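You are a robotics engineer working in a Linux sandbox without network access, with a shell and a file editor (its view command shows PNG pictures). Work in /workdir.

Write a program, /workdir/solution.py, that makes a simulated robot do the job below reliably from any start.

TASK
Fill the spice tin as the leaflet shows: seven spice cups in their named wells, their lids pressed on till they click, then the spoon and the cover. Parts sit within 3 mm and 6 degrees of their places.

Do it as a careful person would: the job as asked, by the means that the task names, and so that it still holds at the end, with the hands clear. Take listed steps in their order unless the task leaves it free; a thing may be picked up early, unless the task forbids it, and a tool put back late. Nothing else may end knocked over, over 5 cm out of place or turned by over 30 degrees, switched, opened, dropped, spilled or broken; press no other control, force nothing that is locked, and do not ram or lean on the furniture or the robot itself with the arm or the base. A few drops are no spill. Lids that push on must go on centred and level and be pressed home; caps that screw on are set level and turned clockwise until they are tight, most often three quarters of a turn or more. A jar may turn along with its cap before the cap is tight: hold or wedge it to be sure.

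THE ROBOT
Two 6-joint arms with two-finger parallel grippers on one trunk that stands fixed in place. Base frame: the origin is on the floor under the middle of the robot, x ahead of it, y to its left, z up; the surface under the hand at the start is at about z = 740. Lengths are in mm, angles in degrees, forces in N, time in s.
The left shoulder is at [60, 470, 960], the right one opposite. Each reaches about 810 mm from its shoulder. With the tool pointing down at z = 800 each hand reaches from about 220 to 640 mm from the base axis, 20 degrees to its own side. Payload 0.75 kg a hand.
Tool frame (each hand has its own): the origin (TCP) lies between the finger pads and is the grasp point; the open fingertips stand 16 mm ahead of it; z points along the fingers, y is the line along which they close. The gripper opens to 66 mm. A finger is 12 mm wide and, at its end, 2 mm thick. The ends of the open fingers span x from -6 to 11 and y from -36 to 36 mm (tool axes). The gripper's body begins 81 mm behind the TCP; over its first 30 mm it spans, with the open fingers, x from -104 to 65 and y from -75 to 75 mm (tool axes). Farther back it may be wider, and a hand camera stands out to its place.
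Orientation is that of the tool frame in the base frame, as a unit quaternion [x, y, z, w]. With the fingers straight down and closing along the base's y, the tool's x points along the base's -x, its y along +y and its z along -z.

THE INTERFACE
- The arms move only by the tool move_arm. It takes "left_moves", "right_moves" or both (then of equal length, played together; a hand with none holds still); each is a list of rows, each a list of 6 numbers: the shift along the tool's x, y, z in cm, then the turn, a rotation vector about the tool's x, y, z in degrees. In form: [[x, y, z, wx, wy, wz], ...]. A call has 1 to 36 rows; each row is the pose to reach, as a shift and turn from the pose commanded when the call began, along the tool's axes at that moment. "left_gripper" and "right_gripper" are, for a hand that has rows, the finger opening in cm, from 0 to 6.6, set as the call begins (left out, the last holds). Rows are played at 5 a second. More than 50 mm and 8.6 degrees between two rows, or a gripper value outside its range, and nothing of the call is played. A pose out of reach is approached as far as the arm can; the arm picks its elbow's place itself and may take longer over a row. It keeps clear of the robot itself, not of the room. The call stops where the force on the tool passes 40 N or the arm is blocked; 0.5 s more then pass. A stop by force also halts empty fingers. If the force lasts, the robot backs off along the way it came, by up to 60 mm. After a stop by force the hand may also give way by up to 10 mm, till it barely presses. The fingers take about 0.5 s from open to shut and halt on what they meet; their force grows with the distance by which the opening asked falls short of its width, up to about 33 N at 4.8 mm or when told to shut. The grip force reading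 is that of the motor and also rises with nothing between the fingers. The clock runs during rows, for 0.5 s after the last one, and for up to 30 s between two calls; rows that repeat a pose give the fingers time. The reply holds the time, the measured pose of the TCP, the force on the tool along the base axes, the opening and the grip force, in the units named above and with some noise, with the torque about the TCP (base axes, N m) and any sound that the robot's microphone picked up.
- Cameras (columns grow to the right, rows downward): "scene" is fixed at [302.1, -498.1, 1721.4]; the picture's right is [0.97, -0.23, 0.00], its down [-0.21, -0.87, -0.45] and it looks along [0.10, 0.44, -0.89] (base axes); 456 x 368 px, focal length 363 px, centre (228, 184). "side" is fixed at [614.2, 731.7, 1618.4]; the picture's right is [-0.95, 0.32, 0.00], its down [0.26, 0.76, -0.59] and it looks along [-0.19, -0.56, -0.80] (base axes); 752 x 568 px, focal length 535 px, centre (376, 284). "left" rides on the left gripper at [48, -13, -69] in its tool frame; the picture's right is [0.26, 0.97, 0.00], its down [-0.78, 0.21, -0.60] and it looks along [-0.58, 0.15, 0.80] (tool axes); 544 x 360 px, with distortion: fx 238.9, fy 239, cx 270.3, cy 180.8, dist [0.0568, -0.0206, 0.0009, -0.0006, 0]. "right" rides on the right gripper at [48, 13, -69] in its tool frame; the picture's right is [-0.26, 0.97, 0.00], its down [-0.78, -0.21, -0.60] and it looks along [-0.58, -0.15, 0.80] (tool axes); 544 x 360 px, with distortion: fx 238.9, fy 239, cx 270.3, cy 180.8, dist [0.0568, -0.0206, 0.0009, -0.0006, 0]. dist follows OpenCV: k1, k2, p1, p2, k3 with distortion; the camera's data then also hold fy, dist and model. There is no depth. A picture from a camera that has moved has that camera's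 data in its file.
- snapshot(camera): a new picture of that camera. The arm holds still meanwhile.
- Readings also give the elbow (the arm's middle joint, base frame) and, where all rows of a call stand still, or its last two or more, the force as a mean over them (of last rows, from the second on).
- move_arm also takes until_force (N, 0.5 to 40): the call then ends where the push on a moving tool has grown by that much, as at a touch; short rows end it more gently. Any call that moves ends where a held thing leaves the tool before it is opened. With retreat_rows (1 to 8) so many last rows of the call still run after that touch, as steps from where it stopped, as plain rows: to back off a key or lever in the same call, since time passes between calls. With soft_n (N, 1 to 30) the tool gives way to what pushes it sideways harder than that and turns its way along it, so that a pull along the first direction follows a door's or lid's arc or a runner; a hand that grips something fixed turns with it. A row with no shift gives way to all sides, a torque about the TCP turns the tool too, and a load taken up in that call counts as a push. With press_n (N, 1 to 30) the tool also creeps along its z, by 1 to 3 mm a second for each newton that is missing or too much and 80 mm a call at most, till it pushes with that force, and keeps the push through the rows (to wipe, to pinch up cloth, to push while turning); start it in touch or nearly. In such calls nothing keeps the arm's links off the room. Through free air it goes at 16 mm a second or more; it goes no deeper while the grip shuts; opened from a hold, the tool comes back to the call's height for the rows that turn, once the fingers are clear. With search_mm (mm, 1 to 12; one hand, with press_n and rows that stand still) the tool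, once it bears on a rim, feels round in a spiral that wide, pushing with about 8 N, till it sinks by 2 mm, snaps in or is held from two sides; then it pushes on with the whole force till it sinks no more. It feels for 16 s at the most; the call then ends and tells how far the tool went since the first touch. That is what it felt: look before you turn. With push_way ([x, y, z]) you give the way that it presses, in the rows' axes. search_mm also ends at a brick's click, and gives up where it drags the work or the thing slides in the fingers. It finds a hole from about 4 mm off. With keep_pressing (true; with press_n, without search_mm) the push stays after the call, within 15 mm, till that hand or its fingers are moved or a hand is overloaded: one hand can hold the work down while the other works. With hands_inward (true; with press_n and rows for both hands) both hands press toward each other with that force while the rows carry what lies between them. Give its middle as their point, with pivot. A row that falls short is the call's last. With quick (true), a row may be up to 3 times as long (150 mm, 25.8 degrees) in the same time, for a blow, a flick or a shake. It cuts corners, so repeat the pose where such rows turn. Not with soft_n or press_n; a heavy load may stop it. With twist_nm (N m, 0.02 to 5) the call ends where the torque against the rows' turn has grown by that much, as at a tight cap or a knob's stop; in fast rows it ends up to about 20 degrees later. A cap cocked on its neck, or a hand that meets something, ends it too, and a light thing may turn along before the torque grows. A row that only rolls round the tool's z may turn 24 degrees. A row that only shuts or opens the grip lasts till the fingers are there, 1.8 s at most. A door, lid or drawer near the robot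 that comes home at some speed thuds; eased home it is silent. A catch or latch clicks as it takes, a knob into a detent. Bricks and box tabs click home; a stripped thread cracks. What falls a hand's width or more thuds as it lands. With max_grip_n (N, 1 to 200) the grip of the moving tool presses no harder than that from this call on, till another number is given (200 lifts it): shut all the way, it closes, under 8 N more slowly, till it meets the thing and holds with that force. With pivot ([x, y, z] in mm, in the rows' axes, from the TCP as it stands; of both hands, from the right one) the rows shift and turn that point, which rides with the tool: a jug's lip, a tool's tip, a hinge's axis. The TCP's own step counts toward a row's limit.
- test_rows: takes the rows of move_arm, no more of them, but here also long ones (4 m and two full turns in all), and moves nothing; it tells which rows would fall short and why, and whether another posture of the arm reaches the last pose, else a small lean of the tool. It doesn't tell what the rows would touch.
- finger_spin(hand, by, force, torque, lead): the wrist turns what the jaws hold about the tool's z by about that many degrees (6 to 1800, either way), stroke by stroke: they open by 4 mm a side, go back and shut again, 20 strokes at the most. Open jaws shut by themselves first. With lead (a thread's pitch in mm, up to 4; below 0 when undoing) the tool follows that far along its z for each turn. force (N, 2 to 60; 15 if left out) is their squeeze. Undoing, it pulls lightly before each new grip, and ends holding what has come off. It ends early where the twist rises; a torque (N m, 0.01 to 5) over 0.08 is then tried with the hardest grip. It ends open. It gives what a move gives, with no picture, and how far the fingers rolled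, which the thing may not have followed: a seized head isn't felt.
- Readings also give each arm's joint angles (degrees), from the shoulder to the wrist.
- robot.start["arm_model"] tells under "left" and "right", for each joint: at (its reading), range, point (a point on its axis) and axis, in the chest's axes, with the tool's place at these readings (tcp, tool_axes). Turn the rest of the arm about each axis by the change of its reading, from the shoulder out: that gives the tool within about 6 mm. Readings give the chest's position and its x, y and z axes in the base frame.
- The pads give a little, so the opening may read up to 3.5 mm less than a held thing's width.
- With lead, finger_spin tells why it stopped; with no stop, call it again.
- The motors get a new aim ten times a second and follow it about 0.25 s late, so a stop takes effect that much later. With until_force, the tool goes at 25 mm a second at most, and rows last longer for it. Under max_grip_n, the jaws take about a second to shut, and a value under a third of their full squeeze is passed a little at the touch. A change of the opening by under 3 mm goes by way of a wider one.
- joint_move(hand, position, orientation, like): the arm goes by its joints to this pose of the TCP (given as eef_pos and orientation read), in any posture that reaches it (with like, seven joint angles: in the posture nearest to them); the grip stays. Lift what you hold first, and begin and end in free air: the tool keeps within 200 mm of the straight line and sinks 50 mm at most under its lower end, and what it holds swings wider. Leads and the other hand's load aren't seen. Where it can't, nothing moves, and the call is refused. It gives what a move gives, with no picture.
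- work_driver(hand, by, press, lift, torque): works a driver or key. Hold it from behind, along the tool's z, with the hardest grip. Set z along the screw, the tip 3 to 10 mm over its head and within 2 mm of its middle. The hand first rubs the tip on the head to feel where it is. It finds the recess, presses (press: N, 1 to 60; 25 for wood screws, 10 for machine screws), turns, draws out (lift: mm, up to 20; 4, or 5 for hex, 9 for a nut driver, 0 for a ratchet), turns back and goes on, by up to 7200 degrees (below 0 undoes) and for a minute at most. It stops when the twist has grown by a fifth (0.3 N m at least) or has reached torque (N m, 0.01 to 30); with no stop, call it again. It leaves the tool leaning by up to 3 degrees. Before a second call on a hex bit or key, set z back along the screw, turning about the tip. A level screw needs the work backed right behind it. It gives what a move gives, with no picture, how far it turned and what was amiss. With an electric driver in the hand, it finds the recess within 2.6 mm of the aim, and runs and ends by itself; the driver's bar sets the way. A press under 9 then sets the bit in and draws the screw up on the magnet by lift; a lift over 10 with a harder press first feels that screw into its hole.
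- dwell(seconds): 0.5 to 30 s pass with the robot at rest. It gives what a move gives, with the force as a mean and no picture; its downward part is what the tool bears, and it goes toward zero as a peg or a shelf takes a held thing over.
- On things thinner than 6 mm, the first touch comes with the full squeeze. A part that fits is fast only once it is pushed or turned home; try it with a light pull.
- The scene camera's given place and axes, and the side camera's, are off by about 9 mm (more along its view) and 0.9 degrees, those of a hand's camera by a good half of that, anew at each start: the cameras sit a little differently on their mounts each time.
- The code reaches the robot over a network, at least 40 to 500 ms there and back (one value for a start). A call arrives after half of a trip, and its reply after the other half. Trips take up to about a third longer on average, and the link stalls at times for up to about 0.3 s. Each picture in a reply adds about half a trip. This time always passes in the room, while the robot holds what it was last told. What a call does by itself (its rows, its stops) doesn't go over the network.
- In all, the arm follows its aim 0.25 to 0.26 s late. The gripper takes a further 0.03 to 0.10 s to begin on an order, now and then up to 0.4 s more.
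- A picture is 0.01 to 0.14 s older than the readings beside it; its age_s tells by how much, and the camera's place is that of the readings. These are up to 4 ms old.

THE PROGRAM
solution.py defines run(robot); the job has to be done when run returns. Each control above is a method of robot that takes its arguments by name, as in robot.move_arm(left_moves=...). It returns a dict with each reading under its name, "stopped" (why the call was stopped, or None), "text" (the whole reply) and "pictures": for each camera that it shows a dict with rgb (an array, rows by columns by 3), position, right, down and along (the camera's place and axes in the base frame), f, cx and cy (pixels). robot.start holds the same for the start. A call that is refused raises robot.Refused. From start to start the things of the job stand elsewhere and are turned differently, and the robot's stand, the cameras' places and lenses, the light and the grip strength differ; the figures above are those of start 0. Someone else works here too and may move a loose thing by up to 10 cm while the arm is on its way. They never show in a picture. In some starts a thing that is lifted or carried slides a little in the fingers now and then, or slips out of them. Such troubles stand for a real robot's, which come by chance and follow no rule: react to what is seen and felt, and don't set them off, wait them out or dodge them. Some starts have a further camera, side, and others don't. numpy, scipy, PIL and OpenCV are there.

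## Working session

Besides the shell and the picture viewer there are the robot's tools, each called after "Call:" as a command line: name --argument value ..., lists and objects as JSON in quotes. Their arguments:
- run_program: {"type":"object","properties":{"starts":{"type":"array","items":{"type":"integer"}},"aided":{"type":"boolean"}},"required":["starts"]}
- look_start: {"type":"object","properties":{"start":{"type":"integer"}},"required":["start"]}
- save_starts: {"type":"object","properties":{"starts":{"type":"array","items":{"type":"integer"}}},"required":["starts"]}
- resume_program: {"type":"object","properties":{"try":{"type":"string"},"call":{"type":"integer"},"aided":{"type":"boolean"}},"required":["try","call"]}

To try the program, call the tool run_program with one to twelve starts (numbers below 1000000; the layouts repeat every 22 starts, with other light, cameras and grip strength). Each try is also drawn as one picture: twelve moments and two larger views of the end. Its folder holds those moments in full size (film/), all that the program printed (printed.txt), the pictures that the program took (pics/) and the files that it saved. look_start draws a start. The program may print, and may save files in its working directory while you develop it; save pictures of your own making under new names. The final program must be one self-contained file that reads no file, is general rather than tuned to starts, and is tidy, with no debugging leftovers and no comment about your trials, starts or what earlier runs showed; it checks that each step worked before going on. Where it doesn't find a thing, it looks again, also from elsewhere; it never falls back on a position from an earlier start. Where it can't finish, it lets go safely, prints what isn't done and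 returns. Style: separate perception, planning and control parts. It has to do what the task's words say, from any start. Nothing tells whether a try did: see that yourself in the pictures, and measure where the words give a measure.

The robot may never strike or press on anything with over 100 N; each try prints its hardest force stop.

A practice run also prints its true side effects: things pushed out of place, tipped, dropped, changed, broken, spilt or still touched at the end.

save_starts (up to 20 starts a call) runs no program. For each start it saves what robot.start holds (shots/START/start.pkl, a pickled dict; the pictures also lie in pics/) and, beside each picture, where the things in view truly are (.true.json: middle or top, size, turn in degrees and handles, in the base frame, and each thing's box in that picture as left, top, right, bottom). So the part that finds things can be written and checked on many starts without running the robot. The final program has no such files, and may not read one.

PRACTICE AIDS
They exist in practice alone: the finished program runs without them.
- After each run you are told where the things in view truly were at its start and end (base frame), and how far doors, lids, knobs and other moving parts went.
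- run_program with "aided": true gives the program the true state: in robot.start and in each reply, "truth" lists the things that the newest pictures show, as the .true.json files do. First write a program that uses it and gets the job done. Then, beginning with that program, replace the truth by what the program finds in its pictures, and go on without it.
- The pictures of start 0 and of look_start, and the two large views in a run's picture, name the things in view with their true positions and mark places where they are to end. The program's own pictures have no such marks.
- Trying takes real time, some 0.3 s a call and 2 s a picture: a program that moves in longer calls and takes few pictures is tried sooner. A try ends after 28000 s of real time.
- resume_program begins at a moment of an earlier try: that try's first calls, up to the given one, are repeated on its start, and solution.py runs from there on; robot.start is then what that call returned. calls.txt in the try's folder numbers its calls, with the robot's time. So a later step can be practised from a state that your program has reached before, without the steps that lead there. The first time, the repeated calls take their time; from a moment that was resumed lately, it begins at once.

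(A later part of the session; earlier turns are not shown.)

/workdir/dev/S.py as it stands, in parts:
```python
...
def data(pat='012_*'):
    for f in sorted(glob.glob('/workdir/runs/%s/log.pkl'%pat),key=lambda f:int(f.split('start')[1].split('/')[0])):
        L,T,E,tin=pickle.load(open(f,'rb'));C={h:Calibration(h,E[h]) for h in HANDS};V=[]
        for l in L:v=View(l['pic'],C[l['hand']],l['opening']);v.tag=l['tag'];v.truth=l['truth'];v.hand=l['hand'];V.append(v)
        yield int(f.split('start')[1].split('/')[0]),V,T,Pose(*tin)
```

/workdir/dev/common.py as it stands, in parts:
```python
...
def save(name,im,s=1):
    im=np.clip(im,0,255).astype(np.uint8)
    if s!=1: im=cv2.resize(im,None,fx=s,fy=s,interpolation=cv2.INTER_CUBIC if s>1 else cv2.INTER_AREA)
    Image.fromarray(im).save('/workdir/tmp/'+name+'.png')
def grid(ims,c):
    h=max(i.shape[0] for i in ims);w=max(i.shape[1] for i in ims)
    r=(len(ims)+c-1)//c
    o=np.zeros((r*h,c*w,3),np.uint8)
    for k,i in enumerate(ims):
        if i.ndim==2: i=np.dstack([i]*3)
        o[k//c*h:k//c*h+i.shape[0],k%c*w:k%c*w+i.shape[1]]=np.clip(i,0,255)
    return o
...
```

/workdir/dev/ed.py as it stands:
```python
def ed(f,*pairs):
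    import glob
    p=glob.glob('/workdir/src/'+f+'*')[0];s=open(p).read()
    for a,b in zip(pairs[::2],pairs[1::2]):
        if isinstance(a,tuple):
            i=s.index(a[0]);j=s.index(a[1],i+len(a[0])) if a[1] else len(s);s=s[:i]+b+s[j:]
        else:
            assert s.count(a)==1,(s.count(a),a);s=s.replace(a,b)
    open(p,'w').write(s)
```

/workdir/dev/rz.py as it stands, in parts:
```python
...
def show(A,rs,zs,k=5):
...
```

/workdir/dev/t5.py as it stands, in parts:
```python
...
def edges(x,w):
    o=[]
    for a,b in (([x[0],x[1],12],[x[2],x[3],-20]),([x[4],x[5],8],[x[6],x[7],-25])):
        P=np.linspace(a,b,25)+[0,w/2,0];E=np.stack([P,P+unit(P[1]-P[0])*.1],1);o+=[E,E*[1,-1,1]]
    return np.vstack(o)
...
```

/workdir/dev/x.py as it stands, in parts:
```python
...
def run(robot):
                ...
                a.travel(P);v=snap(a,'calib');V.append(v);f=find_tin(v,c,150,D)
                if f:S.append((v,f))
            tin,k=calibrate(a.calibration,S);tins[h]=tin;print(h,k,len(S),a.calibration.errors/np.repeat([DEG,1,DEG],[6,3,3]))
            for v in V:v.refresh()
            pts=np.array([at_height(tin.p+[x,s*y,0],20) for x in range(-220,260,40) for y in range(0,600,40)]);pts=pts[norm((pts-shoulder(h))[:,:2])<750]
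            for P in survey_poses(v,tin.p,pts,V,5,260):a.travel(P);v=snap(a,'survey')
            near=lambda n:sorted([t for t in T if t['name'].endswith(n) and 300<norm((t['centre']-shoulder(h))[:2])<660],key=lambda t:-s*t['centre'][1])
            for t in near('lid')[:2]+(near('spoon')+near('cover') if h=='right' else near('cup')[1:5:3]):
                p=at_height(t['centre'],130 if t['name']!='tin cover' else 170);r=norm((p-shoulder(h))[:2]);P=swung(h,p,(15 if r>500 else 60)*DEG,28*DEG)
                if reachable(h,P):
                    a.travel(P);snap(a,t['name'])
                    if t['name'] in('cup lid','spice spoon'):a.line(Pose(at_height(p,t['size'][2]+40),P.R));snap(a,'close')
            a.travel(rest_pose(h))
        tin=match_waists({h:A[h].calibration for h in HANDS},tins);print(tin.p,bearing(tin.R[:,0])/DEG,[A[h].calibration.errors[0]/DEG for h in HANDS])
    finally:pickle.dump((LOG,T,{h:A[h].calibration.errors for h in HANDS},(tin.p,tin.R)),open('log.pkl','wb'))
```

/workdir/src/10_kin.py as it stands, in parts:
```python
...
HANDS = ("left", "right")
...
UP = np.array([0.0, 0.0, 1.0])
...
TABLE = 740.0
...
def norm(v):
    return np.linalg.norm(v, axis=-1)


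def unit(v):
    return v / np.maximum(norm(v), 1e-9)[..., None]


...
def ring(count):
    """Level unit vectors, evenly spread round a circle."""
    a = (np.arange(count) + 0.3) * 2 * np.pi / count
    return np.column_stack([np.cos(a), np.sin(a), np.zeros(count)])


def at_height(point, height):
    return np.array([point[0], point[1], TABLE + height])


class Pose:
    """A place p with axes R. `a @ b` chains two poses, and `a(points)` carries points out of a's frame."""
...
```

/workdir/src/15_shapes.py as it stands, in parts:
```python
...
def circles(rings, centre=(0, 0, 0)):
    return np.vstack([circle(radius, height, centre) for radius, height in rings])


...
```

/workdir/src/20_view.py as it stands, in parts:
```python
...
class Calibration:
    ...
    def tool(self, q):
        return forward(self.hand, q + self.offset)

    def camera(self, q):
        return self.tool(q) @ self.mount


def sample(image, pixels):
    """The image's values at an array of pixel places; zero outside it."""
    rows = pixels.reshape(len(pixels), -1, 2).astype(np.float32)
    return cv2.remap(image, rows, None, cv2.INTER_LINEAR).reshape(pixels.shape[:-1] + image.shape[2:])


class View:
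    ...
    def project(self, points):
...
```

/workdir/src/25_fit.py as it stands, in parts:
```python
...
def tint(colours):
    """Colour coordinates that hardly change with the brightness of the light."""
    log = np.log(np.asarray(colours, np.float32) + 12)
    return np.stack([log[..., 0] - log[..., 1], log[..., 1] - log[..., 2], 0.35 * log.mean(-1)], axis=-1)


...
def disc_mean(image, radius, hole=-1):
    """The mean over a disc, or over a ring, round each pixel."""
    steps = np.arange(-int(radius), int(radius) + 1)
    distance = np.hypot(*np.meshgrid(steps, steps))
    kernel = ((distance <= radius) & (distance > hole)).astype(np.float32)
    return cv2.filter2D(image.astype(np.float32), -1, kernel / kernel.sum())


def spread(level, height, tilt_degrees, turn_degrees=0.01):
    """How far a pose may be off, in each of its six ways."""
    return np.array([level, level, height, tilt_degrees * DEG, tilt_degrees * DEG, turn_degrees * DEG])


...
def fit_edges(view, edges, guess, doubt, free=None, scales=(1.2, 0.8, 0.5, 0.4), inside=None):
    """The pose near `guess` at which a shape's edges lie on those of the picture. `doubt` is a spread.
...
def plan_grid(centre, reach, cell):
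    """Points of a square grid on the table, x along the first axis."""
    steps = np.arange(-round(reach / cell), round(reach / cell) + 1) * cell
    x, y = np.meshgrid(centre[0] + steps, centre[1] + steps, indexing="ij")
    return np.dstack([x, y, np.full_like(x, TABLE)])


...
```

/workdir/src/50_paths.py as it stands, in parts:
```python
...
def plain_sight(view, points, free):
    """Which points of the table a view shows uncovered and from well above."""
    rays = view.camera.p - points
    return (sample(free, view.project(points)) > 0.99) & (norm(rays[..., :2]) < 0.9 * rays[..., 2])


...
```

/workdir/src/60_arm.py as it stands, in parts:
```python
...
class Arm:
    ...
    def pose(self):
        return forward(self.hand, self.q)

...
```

View /workdir/tmp/a.png

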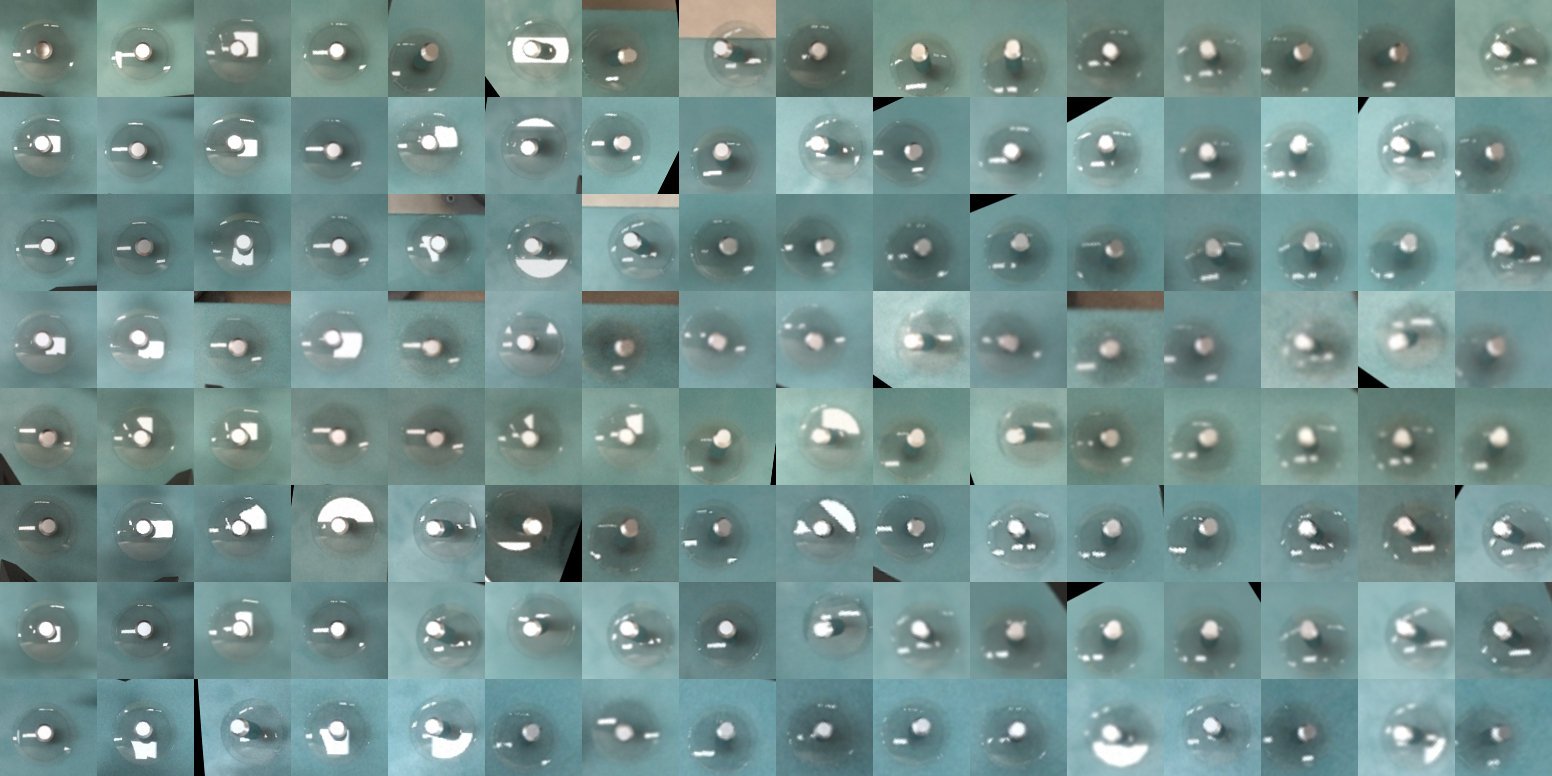

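```bash
cd /workdir/dev && cat >> ../src/25_fit.py <<'E'


def ring_map(view, grid, rings, free):
    """For each point of a plan grid, how plainly the picture has edges along these level circles round it (to 1)."""
    cell, total = grid[1, 0, 0] - grid[0, 0, 0], 0
    for radius, height in rings:
        pixels = view.project(grid + UP * height)
        plan = cv2.GaussianBlur(sample(view.image, pixels), (0, 0), 0.6)
        shown = cv2.erode(sample(free, pixels), np.ones((3, 3)))
        gx, gy = cv2.Sobel(plan, -1, 0, 1) / 8, cv2.Sobel(plan, -1, 1, 0) / 8
        gain = shown / (cv2.blur(np.sum(gx * gx + gy * gy, -1), (5, 5)) + 12)
        steps = np.arange(-int(radius / cell) - 3, int(radius / cell) + 4)
        x, y = np.meshgrid(steps, steps, indexing="ij")
        band, angle = np.exp(-(np.hypot(x, y) - radius / cell) ** 2), 2 * np.arctan2(y, x)
        for field, pattern in ((np.sum(gx * gx - gy * gy, -1), np.cos(angle)), (2 * np.sum(gx * gy, -1), np.sin(angle))):
            total = total + cv2.filter2D(field * gain, -1, band * pattern / band.sum(), borderType=cv2.BORDER_CONSTANT)
    return total / len(rings)
E
cat > t7.py <<'E'
from S import *
from rz import show
DD=list(data())
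def rzmap(O,rs,zs):
    A=np.zeros((len(zs),len(rs)));Wt=A+1e-9;U=ring(48)
    for v,a in O:
        im=cv2.GaussianBlur(v.image,(0,0),.5);Gx=cv2.Sobel(im,-1,1,0)/8;Gy=cv2.Sobel(im,-1,0,1)/8
        uv=v.project(a+rs[None,:,None,None]*U+zs[:,None,None,None]*UP);t=unit(np.roll(uv,1,2)-np.roll(uv,-1,2))
        g=norm(-sample(Gx,uv)*t[...,1:]+sample(Gy,uv)*t[...,:1]);m=sample(v.free,uv);A+=(np.sqrt(g)*m).sum(-1);Wt+=m.sum(-1)
    return A/Wt
ims=[]
for name,rings,rs,zs,far in [('cup',[(26.3,41.5),(23.5,42)],np.arange(18,30,.25),np.arange(26,47,.25),260),('lid',[(5.5,23),(27,7)],np.arange(2,30,.25),np.arange(-3,28,.25),200),('spoon',[(22,6)],np.arange(2,28,.25),np.arange(-2,36,.25),260),('cover',[(116,70),(95,70)],np.arange(88,122,.25),np.arange(56,84,.25),300)]:
    O=[]
    for n,V,T,tin in DD:
        for v in V:
            for t in v.truth:
                p=at_height(t['centre'],0)
                if t['name'].endswith(name) and norm(v.camera.p-p-UP*rings[0][1])<far and sample(v.free,v.project(p+circles(rings)[:,0])).mean()>.6:
                    g=plan_grid(p,rings[-1][0]+45,.7);m=ring_map(v,g,rings,v.free)*(norm(g-p)<13);c=g.reshape(-1,3)[m.argmax()]
                    f=fit_edges(v,circles(rings),Pose(c),spread(5,.01,.01),scales=(2,1,.6));O.append((v,f.pose.p))
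    print(name,len(O));ims.append(show(rzmap(O,rs,zs),rs,zs,3))
    if name=='cover':rs=np.arange(4,20,.25);zs=np.arange(66,100,.25);ims.append(show(rzmap(O,rs,zs),rs,zs,3))
save('a',grid(ims,5),.8)
E
python t7.py
```

```text
cup 57
[(24.0, 41.75, 7.42), (26.5, 41.75, 7.0), (27.5, 27.75, 5.13), (19.0, 43.75, 2.79), (19.25, 42.5, 2.79)]
lid 78
[(5.25, 22.5, 7.37), (23.0, 4.5, 2.51), (26.75, 7.5, 2.13), (22.0, 19.0, 2.02), (27.25, 0.25, 1.95), (27.5, -0.75, 1.95), (27.5, -3.0, 1.93)]
spoon 28
[(22.0, 6.25, 6.54), (5.5, 24.5, 4.2), (11.0, 24.0, 3.49), (4.5, 35.75, 3.19), (2.0, 9.25, 3.16), (12.5, 9.75, 3.15), (4.0, 27.25, 3.15)]
cover 21
[(95.0, 70.0, 8.62), (115.75, 69.25, 6.71), (88.0, 56.0, 1.62), (88.0, 70.0, 1.47), (119.5, 83.75, 1.23), (118.75, 83.75, 1.23), (106.75, 70.25, 0.91)]
[(10.0, 94.5, 7.21), (13.25, 76.0, 4.42), (5.0, 94.5, 1.34)]
```

View /workdir/tmp/a.png

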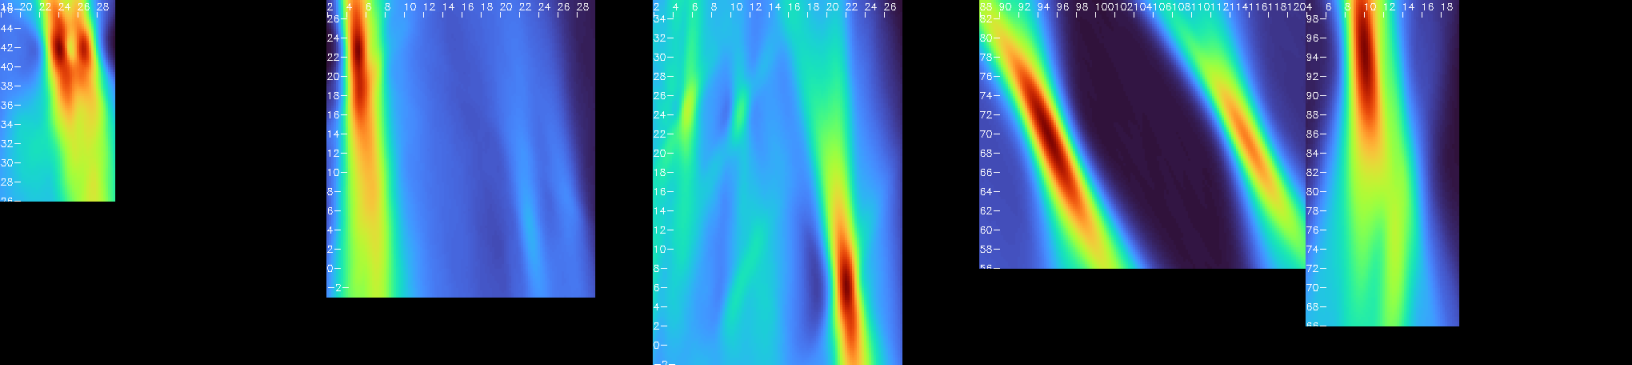

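```bash
cd /workdir
cd dev; cat > t8.py <<'E'
from S import *
SP={}
for n,V,T,tin in data():
  for h in HANDS:
    U=[v for v in V if v.hand==h];tb=[];K=[];P=[];wd=[]
    def col(v,pts,k=.8):
        px=v.project(pts);m=sample(v.free,px)>.99
        return np.median(sample(v.image,px)[m],0) if m.mean()>k else None
    for v in U:
        c=col(v,tin.p+ring(60)*145,.3)
        if c is not None:tb.append(tint(c))
        c=col(v,tin.p+ring(60)*101+UP*18,.3)
        if c is not None:wd.append(tint(c))
    t0=np.median(tb,0);w0=np.median(wd,0)
    for v in U:
        for t in v.truth:
            p=at_height(t['centre'],0)
            if not plain_sight(v,p[None]+UP*30,cv2.erode(v.free,np.ones((41,41))))[0]:continue
            if t['name']=='cup lid':
                g=plan_grid(p,20,.7);m=ring_map(v,g,[(5.5,23)],v.free)*(norm(g-p)<12);c=g.reshape(-1,3)[m.argmax()];K.append(tint(col(v,c+ring(12)*2.5+UP*23,0)));P.append(tint(col(v,c+ring(30)*17+UP*7,0)))
            if t['name'].endswith('cup'):
                g=plan_grid(p,45,.7);m=ring_map(v,g,[(24,42),(26.5,42)],v.free)*(norm(g-p)<12);c=g.reshape(-1,3)[m.argmax()];SP.setdefault(t['name'],[]).append(tint(col(v,c+np.vstack([ring(20)*r for r in (5,10,14)])+UP*38,0)))
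    K=np.array(K);P=np.array(P);print(n,h[0],'table',t0,'wood',w0,'knob rg',np.percentile(K[:,0],[3,50]),'plate rg',np.percentile(P[:,0],[10,50,95]))
for k,a in SP.items():print(k,len(a),np.median(a,0),np.percentile(a,2,axis=0),np.percentile(a,98,axis=0))
E
python t8.py
```

```text
0 l table [-0.23  0.07  1.76] wood [0.26 0.39 1.8 ] knob rg [-0.03  0.05] plate rg [-0.18 -0.16 -0.11]
0 r table [-0.24  0.05  1.73] wood [0.3  0.42 1.73] knob rg [0.   0.07] plate rg [-0.16 -0.14 -0.11]
2 l table [-0.23  0.    1.78] wood [0.23 0.27 1.82] knob rg [0.   0.02] plate rg [-0.22 -0.19 -0.13]
2 r table [-0.27  0.01  1.77] wood [0.27 0.37 1.78] knob rg [-0.  0.] plate rg [-0.21 -0.18 -0.11]
5 l table [-0.24 -0.    1.75] wood [0.21 0.27 1.79] knob rg [-0.01  0.01] plate rg [-0.24 -0.22 -0.17]
5 r table [-0.29 -0.    1.73] wood [0.24 0.35 1.76] knob rg [-0.02  0.  ] plate rg [-0.27 -0.23 -0.2 ]
8 l table [-0.19  0.02  1.79] wood [0.26 0.32 1.81] knob rg [0.   0.03] plate rg [-0.18 -0.17 -0.09]
8 r table [-0.25 -0.01  1.77] wood [0.29 0.36 1.78] knob rg [0.   0.03] plate rg [-0.19 -0.15 -0.11]
10 l table [-0.17  0.04  1.78] wood [0.3  0.32 1.8 ] knob rg [0.06 0.08] plate rg [-0.13 -0.12 -0.11]
10 r table [-0.23  0.06  1.76] wood [0.27 0.39 1.77] knob rg [-0.    0.01] plate rg [-0.17 -0.14 -0.12]
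11 l table [-0.22  0.03  1.71] wood [0.29 0.37 1.74] knob rg [0.   0.05] plate rg [-0.17 -0.15 -0.05]
11 r table [-0.28 -0.01  1.73] wood [0.27 0.37 1.73] knob rg [-0.01  0.03] plate rg [-0.24 -0.19 -0.14]
15 l table [-0.25 -0.01  1.74] wood [0.21 0.28 1.78] knob rg [-0.02  0.  ] plate rg [-0.21 -0.2  -0.16]
15 r table [-0.26  0.    1.77] wood [0.26 0.36 1.78] knob rg [-0.    0.01] plate rg [-0.21 -0.18 -0.11]
31 l table [-0.28 -0.03  1.75] wood [0.2  0.28 1.77] knob rg [-0.  0.] plate rg [-0.23 -0.22 -0.16]
31 r table [-0.34 -0.04  1.76] wood [0.21 0.3  1.77] knob rg [-0.03 -0.03] plate rg [-0.28 -0.25 -0.21]
chilli cup 32 [0.9  0.19 1.68] [0.73 0.1  1.6 ] [1.02 0.3  1.75]
cardamom cup 28 [-0.08  0.53  1.76] [-0.12  0.46  1.7 ] [-0.04  0.67  1.8 ]
coriander cup 31 [0.2  0.44 1.82] [0.13 0.34 1.75] [0.26 0.5  1.87]
mace cup 25 [0.52 0.62 1.74] [0.45 0.41 1.65] [0.65 0.79 1.78]
garam masala cup 26 [0.41 0.3  1.65] [0.32 0.18 1.58] [0.5  0.38 1.74]
turmeric cup 28 [0.18 0.85 1.81] [0.06 0.6  1.7 ] [0.34 1.29 1.86]
mustard cup 26 [0.17 0.04 1.57] [0.1  0.   1.53] [0.23 0.12 1.65]
```

```bash
cd /workdir && cat >> src/15_shapes.py <<'E'

# A round part as the cameras see it. `rings` are the (radius, height) of its plain edges. Each of the `patches`
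# (inner radius, outer radius, height, a, b) speaks against the part where the share a of it looks like the table,
# and for it at the share b.
Shape = namedtuple("Shape", "radius height rings patches")
CUP = Shape(26.5, 42, ((24, 42), (26.5, 42)), ((-1, 17, 38, 0.5, 0.1), (40, 50, 20, 0.1, 0.35)))
LID = Shape(27, 23, ((5.4, 22.7),), ((-1, 4, 23, 0.6, 0.15), (10, 22, 15, 0.2, 0.65), (30, 38, 0, 0.3, 0.7)))
STAND = Shape(22, 62, ((22, 6),), ((13, 20, 6, 0.6, 0.2), (26, 32, 3, 0.3, 0.7)))
COVER = Shape(116, 70, ((95, 70), (115.8, 69.5)), ((99, 112, 70, 0.7, 0.3),))
E
cat > src/35_spot.py <<'E'


# ======================================================================================================================
# Perception: the loose parts
# ======================================================================================================================

SPICE_TINTS = {"garam masala": (0.41, 0.30, 1.65), "cardamom": (-0.08, 0.53, 1.76), "chilli": (0.90, 0.19, 1.68),
               "turmeric": (0.18, 0.85, 1.81), "mace": (0.52, 0.62, 1.74), "coriander": (0.20, 0.44, 1.82),
               "mustard": (0.17, 0.04, 1.57)}

Spot = namedtuple("Spot", "score point")


def tint_at(views, points):
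    """The typical tint at the points, over the views that show them."""
    shown = [sample(v.image, v.project(points))[plain_sight(v, points, v.free, 1.3)] for v in views]
    return np.median(tint(np.vstack(shown)), axis=0) if sum(map(len, shown)) else np.zeros(3)


def plain_sight(view, points, free, slant=0.9):
    """Which points a view shows uncovered and from well above."""
    rays = view.camera.p - points
    return (sample(free, view.project(points)) > 0.99) & (norm(rays[..., :2]) < slant * rays[..., 2])


def bare_table(view, table_tint):
    """How much each pixel looks like the table, from 0 to 1. Sheen may pale the table part of the way to grey."""
    paler = -unit(table_tint[:2])
    change = tint(cv2.GaussianBlur(view.image, (0, 0), 0.7))[..., :2] - table_tint[:2]
    off = np.maximum(change @ paler, abs(change @ [paler[1], -paler[0]]))
    return np.clip((0.2 - off) / 0.06, 0, 1).astype(np.float32)


def spot(view, shape, table_tint, around, reach, least=0.2):
    """The places within `reach` of a point where the view seems to show this shape standing on the table."""
    cell = np.clip(norm(view.camera.p - at_height(around, shape.rings[0][1])) / 260, 0.6, 1.3)
    grid, bare = plan_grid(around, reach + shape.radius + 25, cell), bare_table(view, table_tint) * view.free
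    score = ring_map(view, grid, shape.rings, view.free)
    for inner, outer, height, against, in_favour in shape.patches:
        pixels = view.project(grid + UP * height)
        seen, share = (disc_mean(sample(image, pixels), outer / cell, inner / cell) for image in (view.free, bare))
        score = score * np.clip((share / np.maximum(seen, 0.01) - against) / (in_favour - against), 0, 1)
    rays = view.camera.p - grid
    score *= (norm((grid - around)[..., :2]) < reach) & (norm(rays[..., :2]) < 1.1 * rays[..., 2])
    peaks = (score > least) & (score == maximum_filter(score, int(12 / cell)))
    return sorted(map(Spot, score[peaks], grid[peaks]), key=lambda s: -s.score)


def spot_in_all(views, shape, table_tints):
    """The places that the views agree on, the surest first."""
    seen = [spot(v, shape, table_tints[v.calibration.hand], v.camera.p, v.camera.p[2] - TABLE) for v in views]
    rated, kept = [], []
    for candidate in itertools.chain(*seen):
        outline = candidate.point + circles(shape.rings)[:, 0]
        votes = [max([s.score for s in spots if norm(s.point - candidate.point) < 9], default=0) for spots in seen]
        voters = sum(vote > 0 or plain_sight(v, outline, v.free).mean() > 0.9 for v, vote in zip(views, votes))
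        rated.append(Spot((sum(votes) + 0.3 * candidate.score) / (voters + 0.8), candidate.point))
    for candidate in sorted(rated, key=lambda s: -s.score):
        if all(norm(candidate.point - other.point) > 1.7 * shape.radius for other in kept):
            kept.append(candidate)
    return kept
E
cd dev; python - <<'E'
from ed import ed
ed('50',('def plain_sight','def survey_poses'),'')
E
cat > t9.py <<'E'
from S import *
for n,V,T,tin in data():
    TT={h:tint_at([v for v in V if v.hand==h and v.tag=='calib'],tin.p+ring(60)*145) for h in HANDS}
    U=[v for v in V if v.tag in ('seek','survey')];t0=time.time();print(n)
    for name,sh in (('cup',CUP),('lid',LID),('spoon',STAND),('cover',COVER)):
        o=[]
        for s in spot_in_all(U,sh,TT):
            if norm(s.point-tin.p)<125 or s.score<.1:continue
            t=min(T,key=lambda t:norm((t['centre']-s.point)[:2]));d=norm((t['centre']-s.point)[:2])
            o.append('%d'%(s.score*100)+('' if d<14 and t['name'].endswith(name) else '?' if d>40 else '!'+t['name'][-3:]))
            if name=='cup' and d>40 and n in(0,31):o.append(str(tint_at(U,s.point+np.vstack([ring(20)*r for r in (5,10,14)])+UP*38)))
        print('  ',name,' '.join(o))
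    print('   ',round(time.time()-t0),end=' ')
    for v in V:
        sh={'cup lid':LID,'spice spoon':STAND,'tin cover':COVER}.get(v.tag,CUP if v.tag.endswith('cup') else sh if v.tag=='close' else None)
        if sh:print(v.tag[-3:],[(int(s.score*100),int(norm((s.point-v.tool.p)[:2]))) for s in spot(v,sh,TT[v.hand],v.tool.p,40)[:2]].__repr__().replace(' ',''),end=' ')
    print()
E
python t9.py
```

```text
0
   cup 118 112 103 99 95 94? [0.   0.08 1.95] 91 82? [0.15 0.03 1.92] 79 30? [0.07 0.12 1.81] 29!oon 28? [0.12 0.12 1.85] 26? [0.   0.02 1.95] 25? [0.06 0.1  1.89] 23? [0.07 0.08 1.91] 22? [0.   0.   1.95] 22? [0.01 0.03 1.95] 21? [0.31 0.14 1.49] 21? [0.12 0.15 1.55] 20? [0.13 0.13 1.81] 20? [0.12 0.13 1.82] 20? [0.01 0.02 1.95] 20!lid 20? [0.11 0.11 1.86] 18? [0.11 0.14 1.81] 18? [0.12 0.17 1.77] 16? [0.11 0.12 1.83] 16? [0.08 0.15 1.8 ] 14? [0.13 0.14 1.79] 14? [0.13 0.14 1.78] 13? [0.15 0.16 1.6 ] 12? [0.   0.06 1.91] 11!ver
   lid 114 113 105? 95 76 75 71 46? 43? 34!cup 31!cup 28!cup 26? 25? 25!oon 22? 21!ver 21? 20? 20? 20? 18!cup 18? 17? 17? 17? 17? 16? 16? 16? 16? 16? 16? 14? 14? 14? 13? 13? 12? 12? 11!cup 11? 11!ver 10? 10?
   spoon 123 36!cup 33? 31? 30!cup 28!cup 26!cup 26!cup 25!cup 20? 16!cup 14? 12!ver 11? 10? 10?
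   cover 84
    18 lid [(137,5),(72,8)] ose [(144,6),(49,4)] lid [(82,5)] ose [(93,6)] oon [(156,6)] ose [(158,7)] ver [(105,8)] lid [(144,2)] ose [(132,2)] lid [(150,1)] ose [(143,4)] cup [(140,9)] cup [(153,3)] 
2
   cup 98 95 93 91? 90 85 85? 80 75 35!oon 31? 30? 29? 26? 25? 24? 23? 21? 21? 21? 21? 20? 20? 19? 18? 17? 16? 16? 16? 16? 15? 14? 13?
   lid 108? 105 104 102 95 95 51? 44? 36!cup 35!cup 35!cup 32!cup 31? 29!oon 28 27? 26!cup 25? 21? 20!ver 19? 19? 19? 19? 19? 18? 18? 18? 17!cup 16? 16? 16? 16? 15? 14? 12? 11? 11!cup 10? 10? 10? 10!cup
   spoon 87 35? 35? 31!cup 31!cup 30!cup 30!cup 29!cup 27!cup 23? 23? 19!cup 15? 15? 13? 12!ver
   cover 106
    17 lid [(149,7),(68,9)] ose [(151,8),(55,8)] lid [(130,1),(54,10)] ose [(142,6),(27,14)] oon [(162,6)] ose [(157,5)] ver [(76,9)] lid [(145,4)] ose [(129,3)] lid [(142,4)] ose [(135,5)] cup [(149,11)] cup [(153,5)] 
5
   cup 104 100 97 94 92? 91 88 80? 73 39? 30!oon 25!lid 24? 23? 23? 22? 22? 22? 21? 20? 18? 18? 17? 17? 17? 16!lid 15!lid 15? 15? 15? 14!oon 11? 11? 11?
   lid 112 102? 101 98 98 90 80 46!oon 39? 34!cup 28? 28!cup 26!oon 26? 26!cup 24? 23? 23? 22? 22? 21!ver 21? 20? 19? 18? 18? 18? 17!cup 17!cup 17? 16? 16? 15? 15? 15!cup 14? 14? 13? 13!cup 12? 11? 11? 11? 10!cup 10? 10!cup
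   spoon 96 37!cup 33!cup 32? 31!cup 28!cup 28!cup 25? 22? 21!cup 18!cup 17? 16? 16? 15? 15? 15? 14? 11?
   cover 104
    16 lid [(138,10),(55,12)] ose [(150,9),(48,7)] lid [(128,10),(36,7)] ose [(129,9),(56,7)] oon [(159,11)] ose [(157,10)] ver [(94,15)] lid [(129,5)] ose [(105,3)] lid [(148,6)] ose [(144,6)] cup [(157,4)] cup [(157,2)] 
8
   cup 98 97 91 87 78? 76 70 67? 57!cup 36!oon 30? 28? 27? 26? 25? 24? 24? 22? 21? 21? 20? 20? 19? 18? 18? 17? 17? 15? 14? 14!lid 14? 11? 11? 11? 11?
   lid 115 101 98 98 97? 85 70 43!cup 43? 26!cup 26!oon 23? 22!cup 21!cup 19? 19!ver 19? 18!cup 17? 17? 16? 16!cup 15? 15? 15? 15? 15? 15? 13? 12!cup 11? 11? 10!cup 10?
   spoon 101 41!cup 35? 31!cup 31!cup 29? 27!cup 26!cup 20!cup 15!cup 14!cup
   cover 95
    15 lid [(134,7),(62,15)] ose [(134,5),(68,13)] lid [(115,3),(76,12)] ose [(133,2),(55,10)] oon [(153,0)] ose [(153,1)] ver [(102,1)] lid [(110,6)] ose [(95,7)] lid [(120,6)] ose [(107,6)] cup [(142,7)] cup [(132,8)] 
10
   cup 95? 87 86 81 81 74 64? 55 52 31? 30? 28? 28!oon 25? 22!lid 22!lid 20? 20? 20? 20? 19? 18? 17? 17? 16? 16? 15? 13? 11?
   lid 105 102 100? 92 91 56 44? 43!cup 39? 39? 36!cup 33 33!oon 30!cup 30!cup 27!cup 26!cup 25? 24? 23? 22? 20!cup 20? 20? 19? 17? 17? 17!oon 16? 16? 15? 15? 14? 14? 14!ver 13!ver 12? 12? 11?
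   spoon 111 41? 34!cup 33!cup 33!cup 31!cup 28? 25!cup 22? 18!cup 15!cup 15? 14? 12?
   cover 95
    14 lid [(113,6),(81,9)] ose [(126,6),(54,5)] lid [(132,7),(47,9)] ose [(122,7),(72,7)] oon [(146,7)] ose [(146,7)] ver [(97,8)] lid [(127,18)] ose [(91,17)] lid [(136,21)] ose [(125,22)] cup [(146,12)] 
11
   cup 113 107 96? 95? 94 93 93 92 80 33? 33? 30? 29? 26!oon 26? 24? 24? 24? 23? 23? 22? 22? 21? 21? 21? 19? 18? 18? 17? 17? 16? 16? 15? 15? 15? 15? 15? 13? 12? 11? 10?
   lid 125? 110 105 96 89 89 85 47? 37? 30!cup 27!oon 27!cup 23? 22!cup 22? 21? 20? 20? 19? 19? 19? 18? 17!cup 17? 16!ver 16? 15!cup 14!cup 14? 14? 14? 13? 13!cup 13? 12? 12? 12!ver 12? 12? 11? 11? 11? 11? 11? 11? 10?
   spoon 107 32!cup 31!cup 31? 30!cup 27!cup 25? 25!cup 23!cup 21!cup 21? 15? 15? 14? 12? 11?
   cover 104
    15 lid [(136,5),(62,12)] ose [(143,4),(64,12)] lid [(140,8),(60,7)] ose [(139,5),(71,9)] oon [(165,7)] ose [(170,6)] ver [(115,7)] lid [(136,6)] ose [] lid [(138,5)] ose [(110,4)] cup [(151,9)] cup [(145,6)] 
15
   cup 107 102 101 98 98 93? 81? 69 43!cup 34? 33? 31? 28? 28? 26!oon 23? 23? 22? 21? 19? 19? 18? 17? 17? 17? 17? 16? 16? 15? 15? 15? 14? 13? 13? 12? 11?
   lid 112 107? 101 98 87 86 74 41? 37? 30!cup 26!oon 26!cup 24? 23!cup 23? 20? 20? 19!cup 19? 18? 18!cup 18!cup 18? 17? 17? 17? 16? 15!ver 15? 15? 15!cup 14? 14? 14!ver 13? 13? 11? 11!cup 10? 10? 10? 10?
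   spoon 94 33? 32!cup 30!cup 29!cup 28? 28!cup 28!cup 26!cup 21!cup 18? 15? 15? 13? 11?
   cover 114
    15 lid [(135,2),(41,6)] ose [(144,3)] lid [(132,3)] ose [(155,3)] oon [(159,4)] ose [(154,2)] ver [(106,3)] lid [(136,2)] ose [(112,2)] lid [(148,2)] ose [(137,2)] cup [(157,2)] cup [(149,0)] 
31
   cup 102 98 95 92 91 88? [0.   0.05 1.95] 83 70 70? [ 0.13 -0.06  1.93] 37? [0.01 0.02 1.89] 31!oon 31? [0.04 0.04 1.68] 26? [0.   0.01 1.9 ] 23? [0.09 0.08 1.67] 21? [0.03 0.03 1.68] 21!oon 20? [0.05 0.05 1.68] 19? [0.1  0.09 1.64] 18? [0.01 0.03 1.71] 18? [0.07 0.09 1.63] 17? [0.03 0.05 1.56] 17? [0.06 0.08 1.58] 17? [0.01 0.01 1.9 ] 17? [-0.    0.    1.91] 16? [-0.01 -0.02  1.84] 16? [0.04 0.05 1.5 ] 16? [0.05 0.06 1.68] 15? [0.03 0.03 1.77] 15? [0.3  0.04 1.48] 15? [0.01 0.02 1.84] 15? [-0.   -0.    1.95] 13? [-0.01  0.01  1.4 ] 12? [0.04 0.05 1.79] 11? [0.03 0.04 1.82] 10? [0.24 0.04 1.5 ] 10? [-0.16 -0.01  1.72] 10!ver
   lid 122? 116 108 103 102 102 90 44!cup 39? 38!cup 26!oon 26? 25!cup 25!cup 22!oon 21? 20? 19? 18!cup 18? 18? 18? 17? 16? 15? 15!cup 14? 13? 11? 11? 11!cup 10? 10? 10? 10? 10? 10?
   spoon 119 31? 31? 30!cup 29!cup 26!cup 24!cup 23? 22!cup 22? 20!cup 16!cup 11!lid 11? 10?
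   cover 76
    15 lid [(156,12),(69,9)] ose [(152,13),(86,17)] lid [(135,13),(76,13)] ose [(159,12),(58,10)] oon [(155,17)] ose [(135,16)] ver [(72,19)] lid [(138,16),(20,26)] ose [(86,16)] lid [(144,11)] ose [(140,11)] cup [(141,13)] cup [(138,18)] 
```

```bash
cd /workdir/dev; cat > t10.py <<'E'
from S import *
ims=[]
for n,V,T,tin in data():
    if n not in (2,8,10,15):continue
    TT={h:tint_at([v for v in V if v.hand==h and v.tag=='calib'],tin.p+ring(60)*145) for h in HANDS}
    U=[v for v in V if v.tag in ('seek','survey','calib')]
    for name,sh in (('cup',CUP),('lid',LID)):
        S=spot_in_all(U,sh,TT)
        for t in T:
            if t['name'].endswith(name):
                p=at_height(t['centre'],0);s=min(S,key=lambda s:norm(s.point-p))
                if s.score<.6:
                    print(n,t['name'],p-tin.p,round(s.score,2),s.point-p,end=' ');row=[]
                    for v in U:
                        if plain_sight(v,p[None]+UP*sh.height,v.free,1.3)[0]:
                            k=spot(v,sh,TT[v.hand],p,25,.05);print(k and '%.2f'%k[0].score,k and (k[0].point-p)[:2].round(),end=' ');row.append(sample(v.image,v.project(plan_grid(p,55,1)+UP*sh.height)))
                    print();row and ims.append(np.hstack(row[:6]))
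save('a',grid(ims,2))
E
python t10.py
```

```text
8 coriander cup [-258.54  223.51   -0.23] 0.52 [ 9.02 -2.77  0.  ] 0.90 [ 8. -4.] 1.02 [ 9. -3.] 
10 cardamom cup [208.2  375.49  -0.04] 0.52 [ 2.51 -2.43  0.  ] 0.98 [ 3. -3.] 0.53 [ 3. -4.] 
10 mustard cup [-256.8   334.49   -0.04] 0.56 [6.21 0.48 0.  ] 1.04 [ 6. -1.] 
10 cup lid [-268.8  -249.51   -0.04] 0.34 [ 3.64 -3.72  0.  ] 0.48 [-1. -3.] 
10 cup lid [-272.8  -359.51   -0.04] 0.56 [ 3.05 -0.33  0.  ] 0.81 [ 3. -1.] 0.51 [ 3. -5.] 
```

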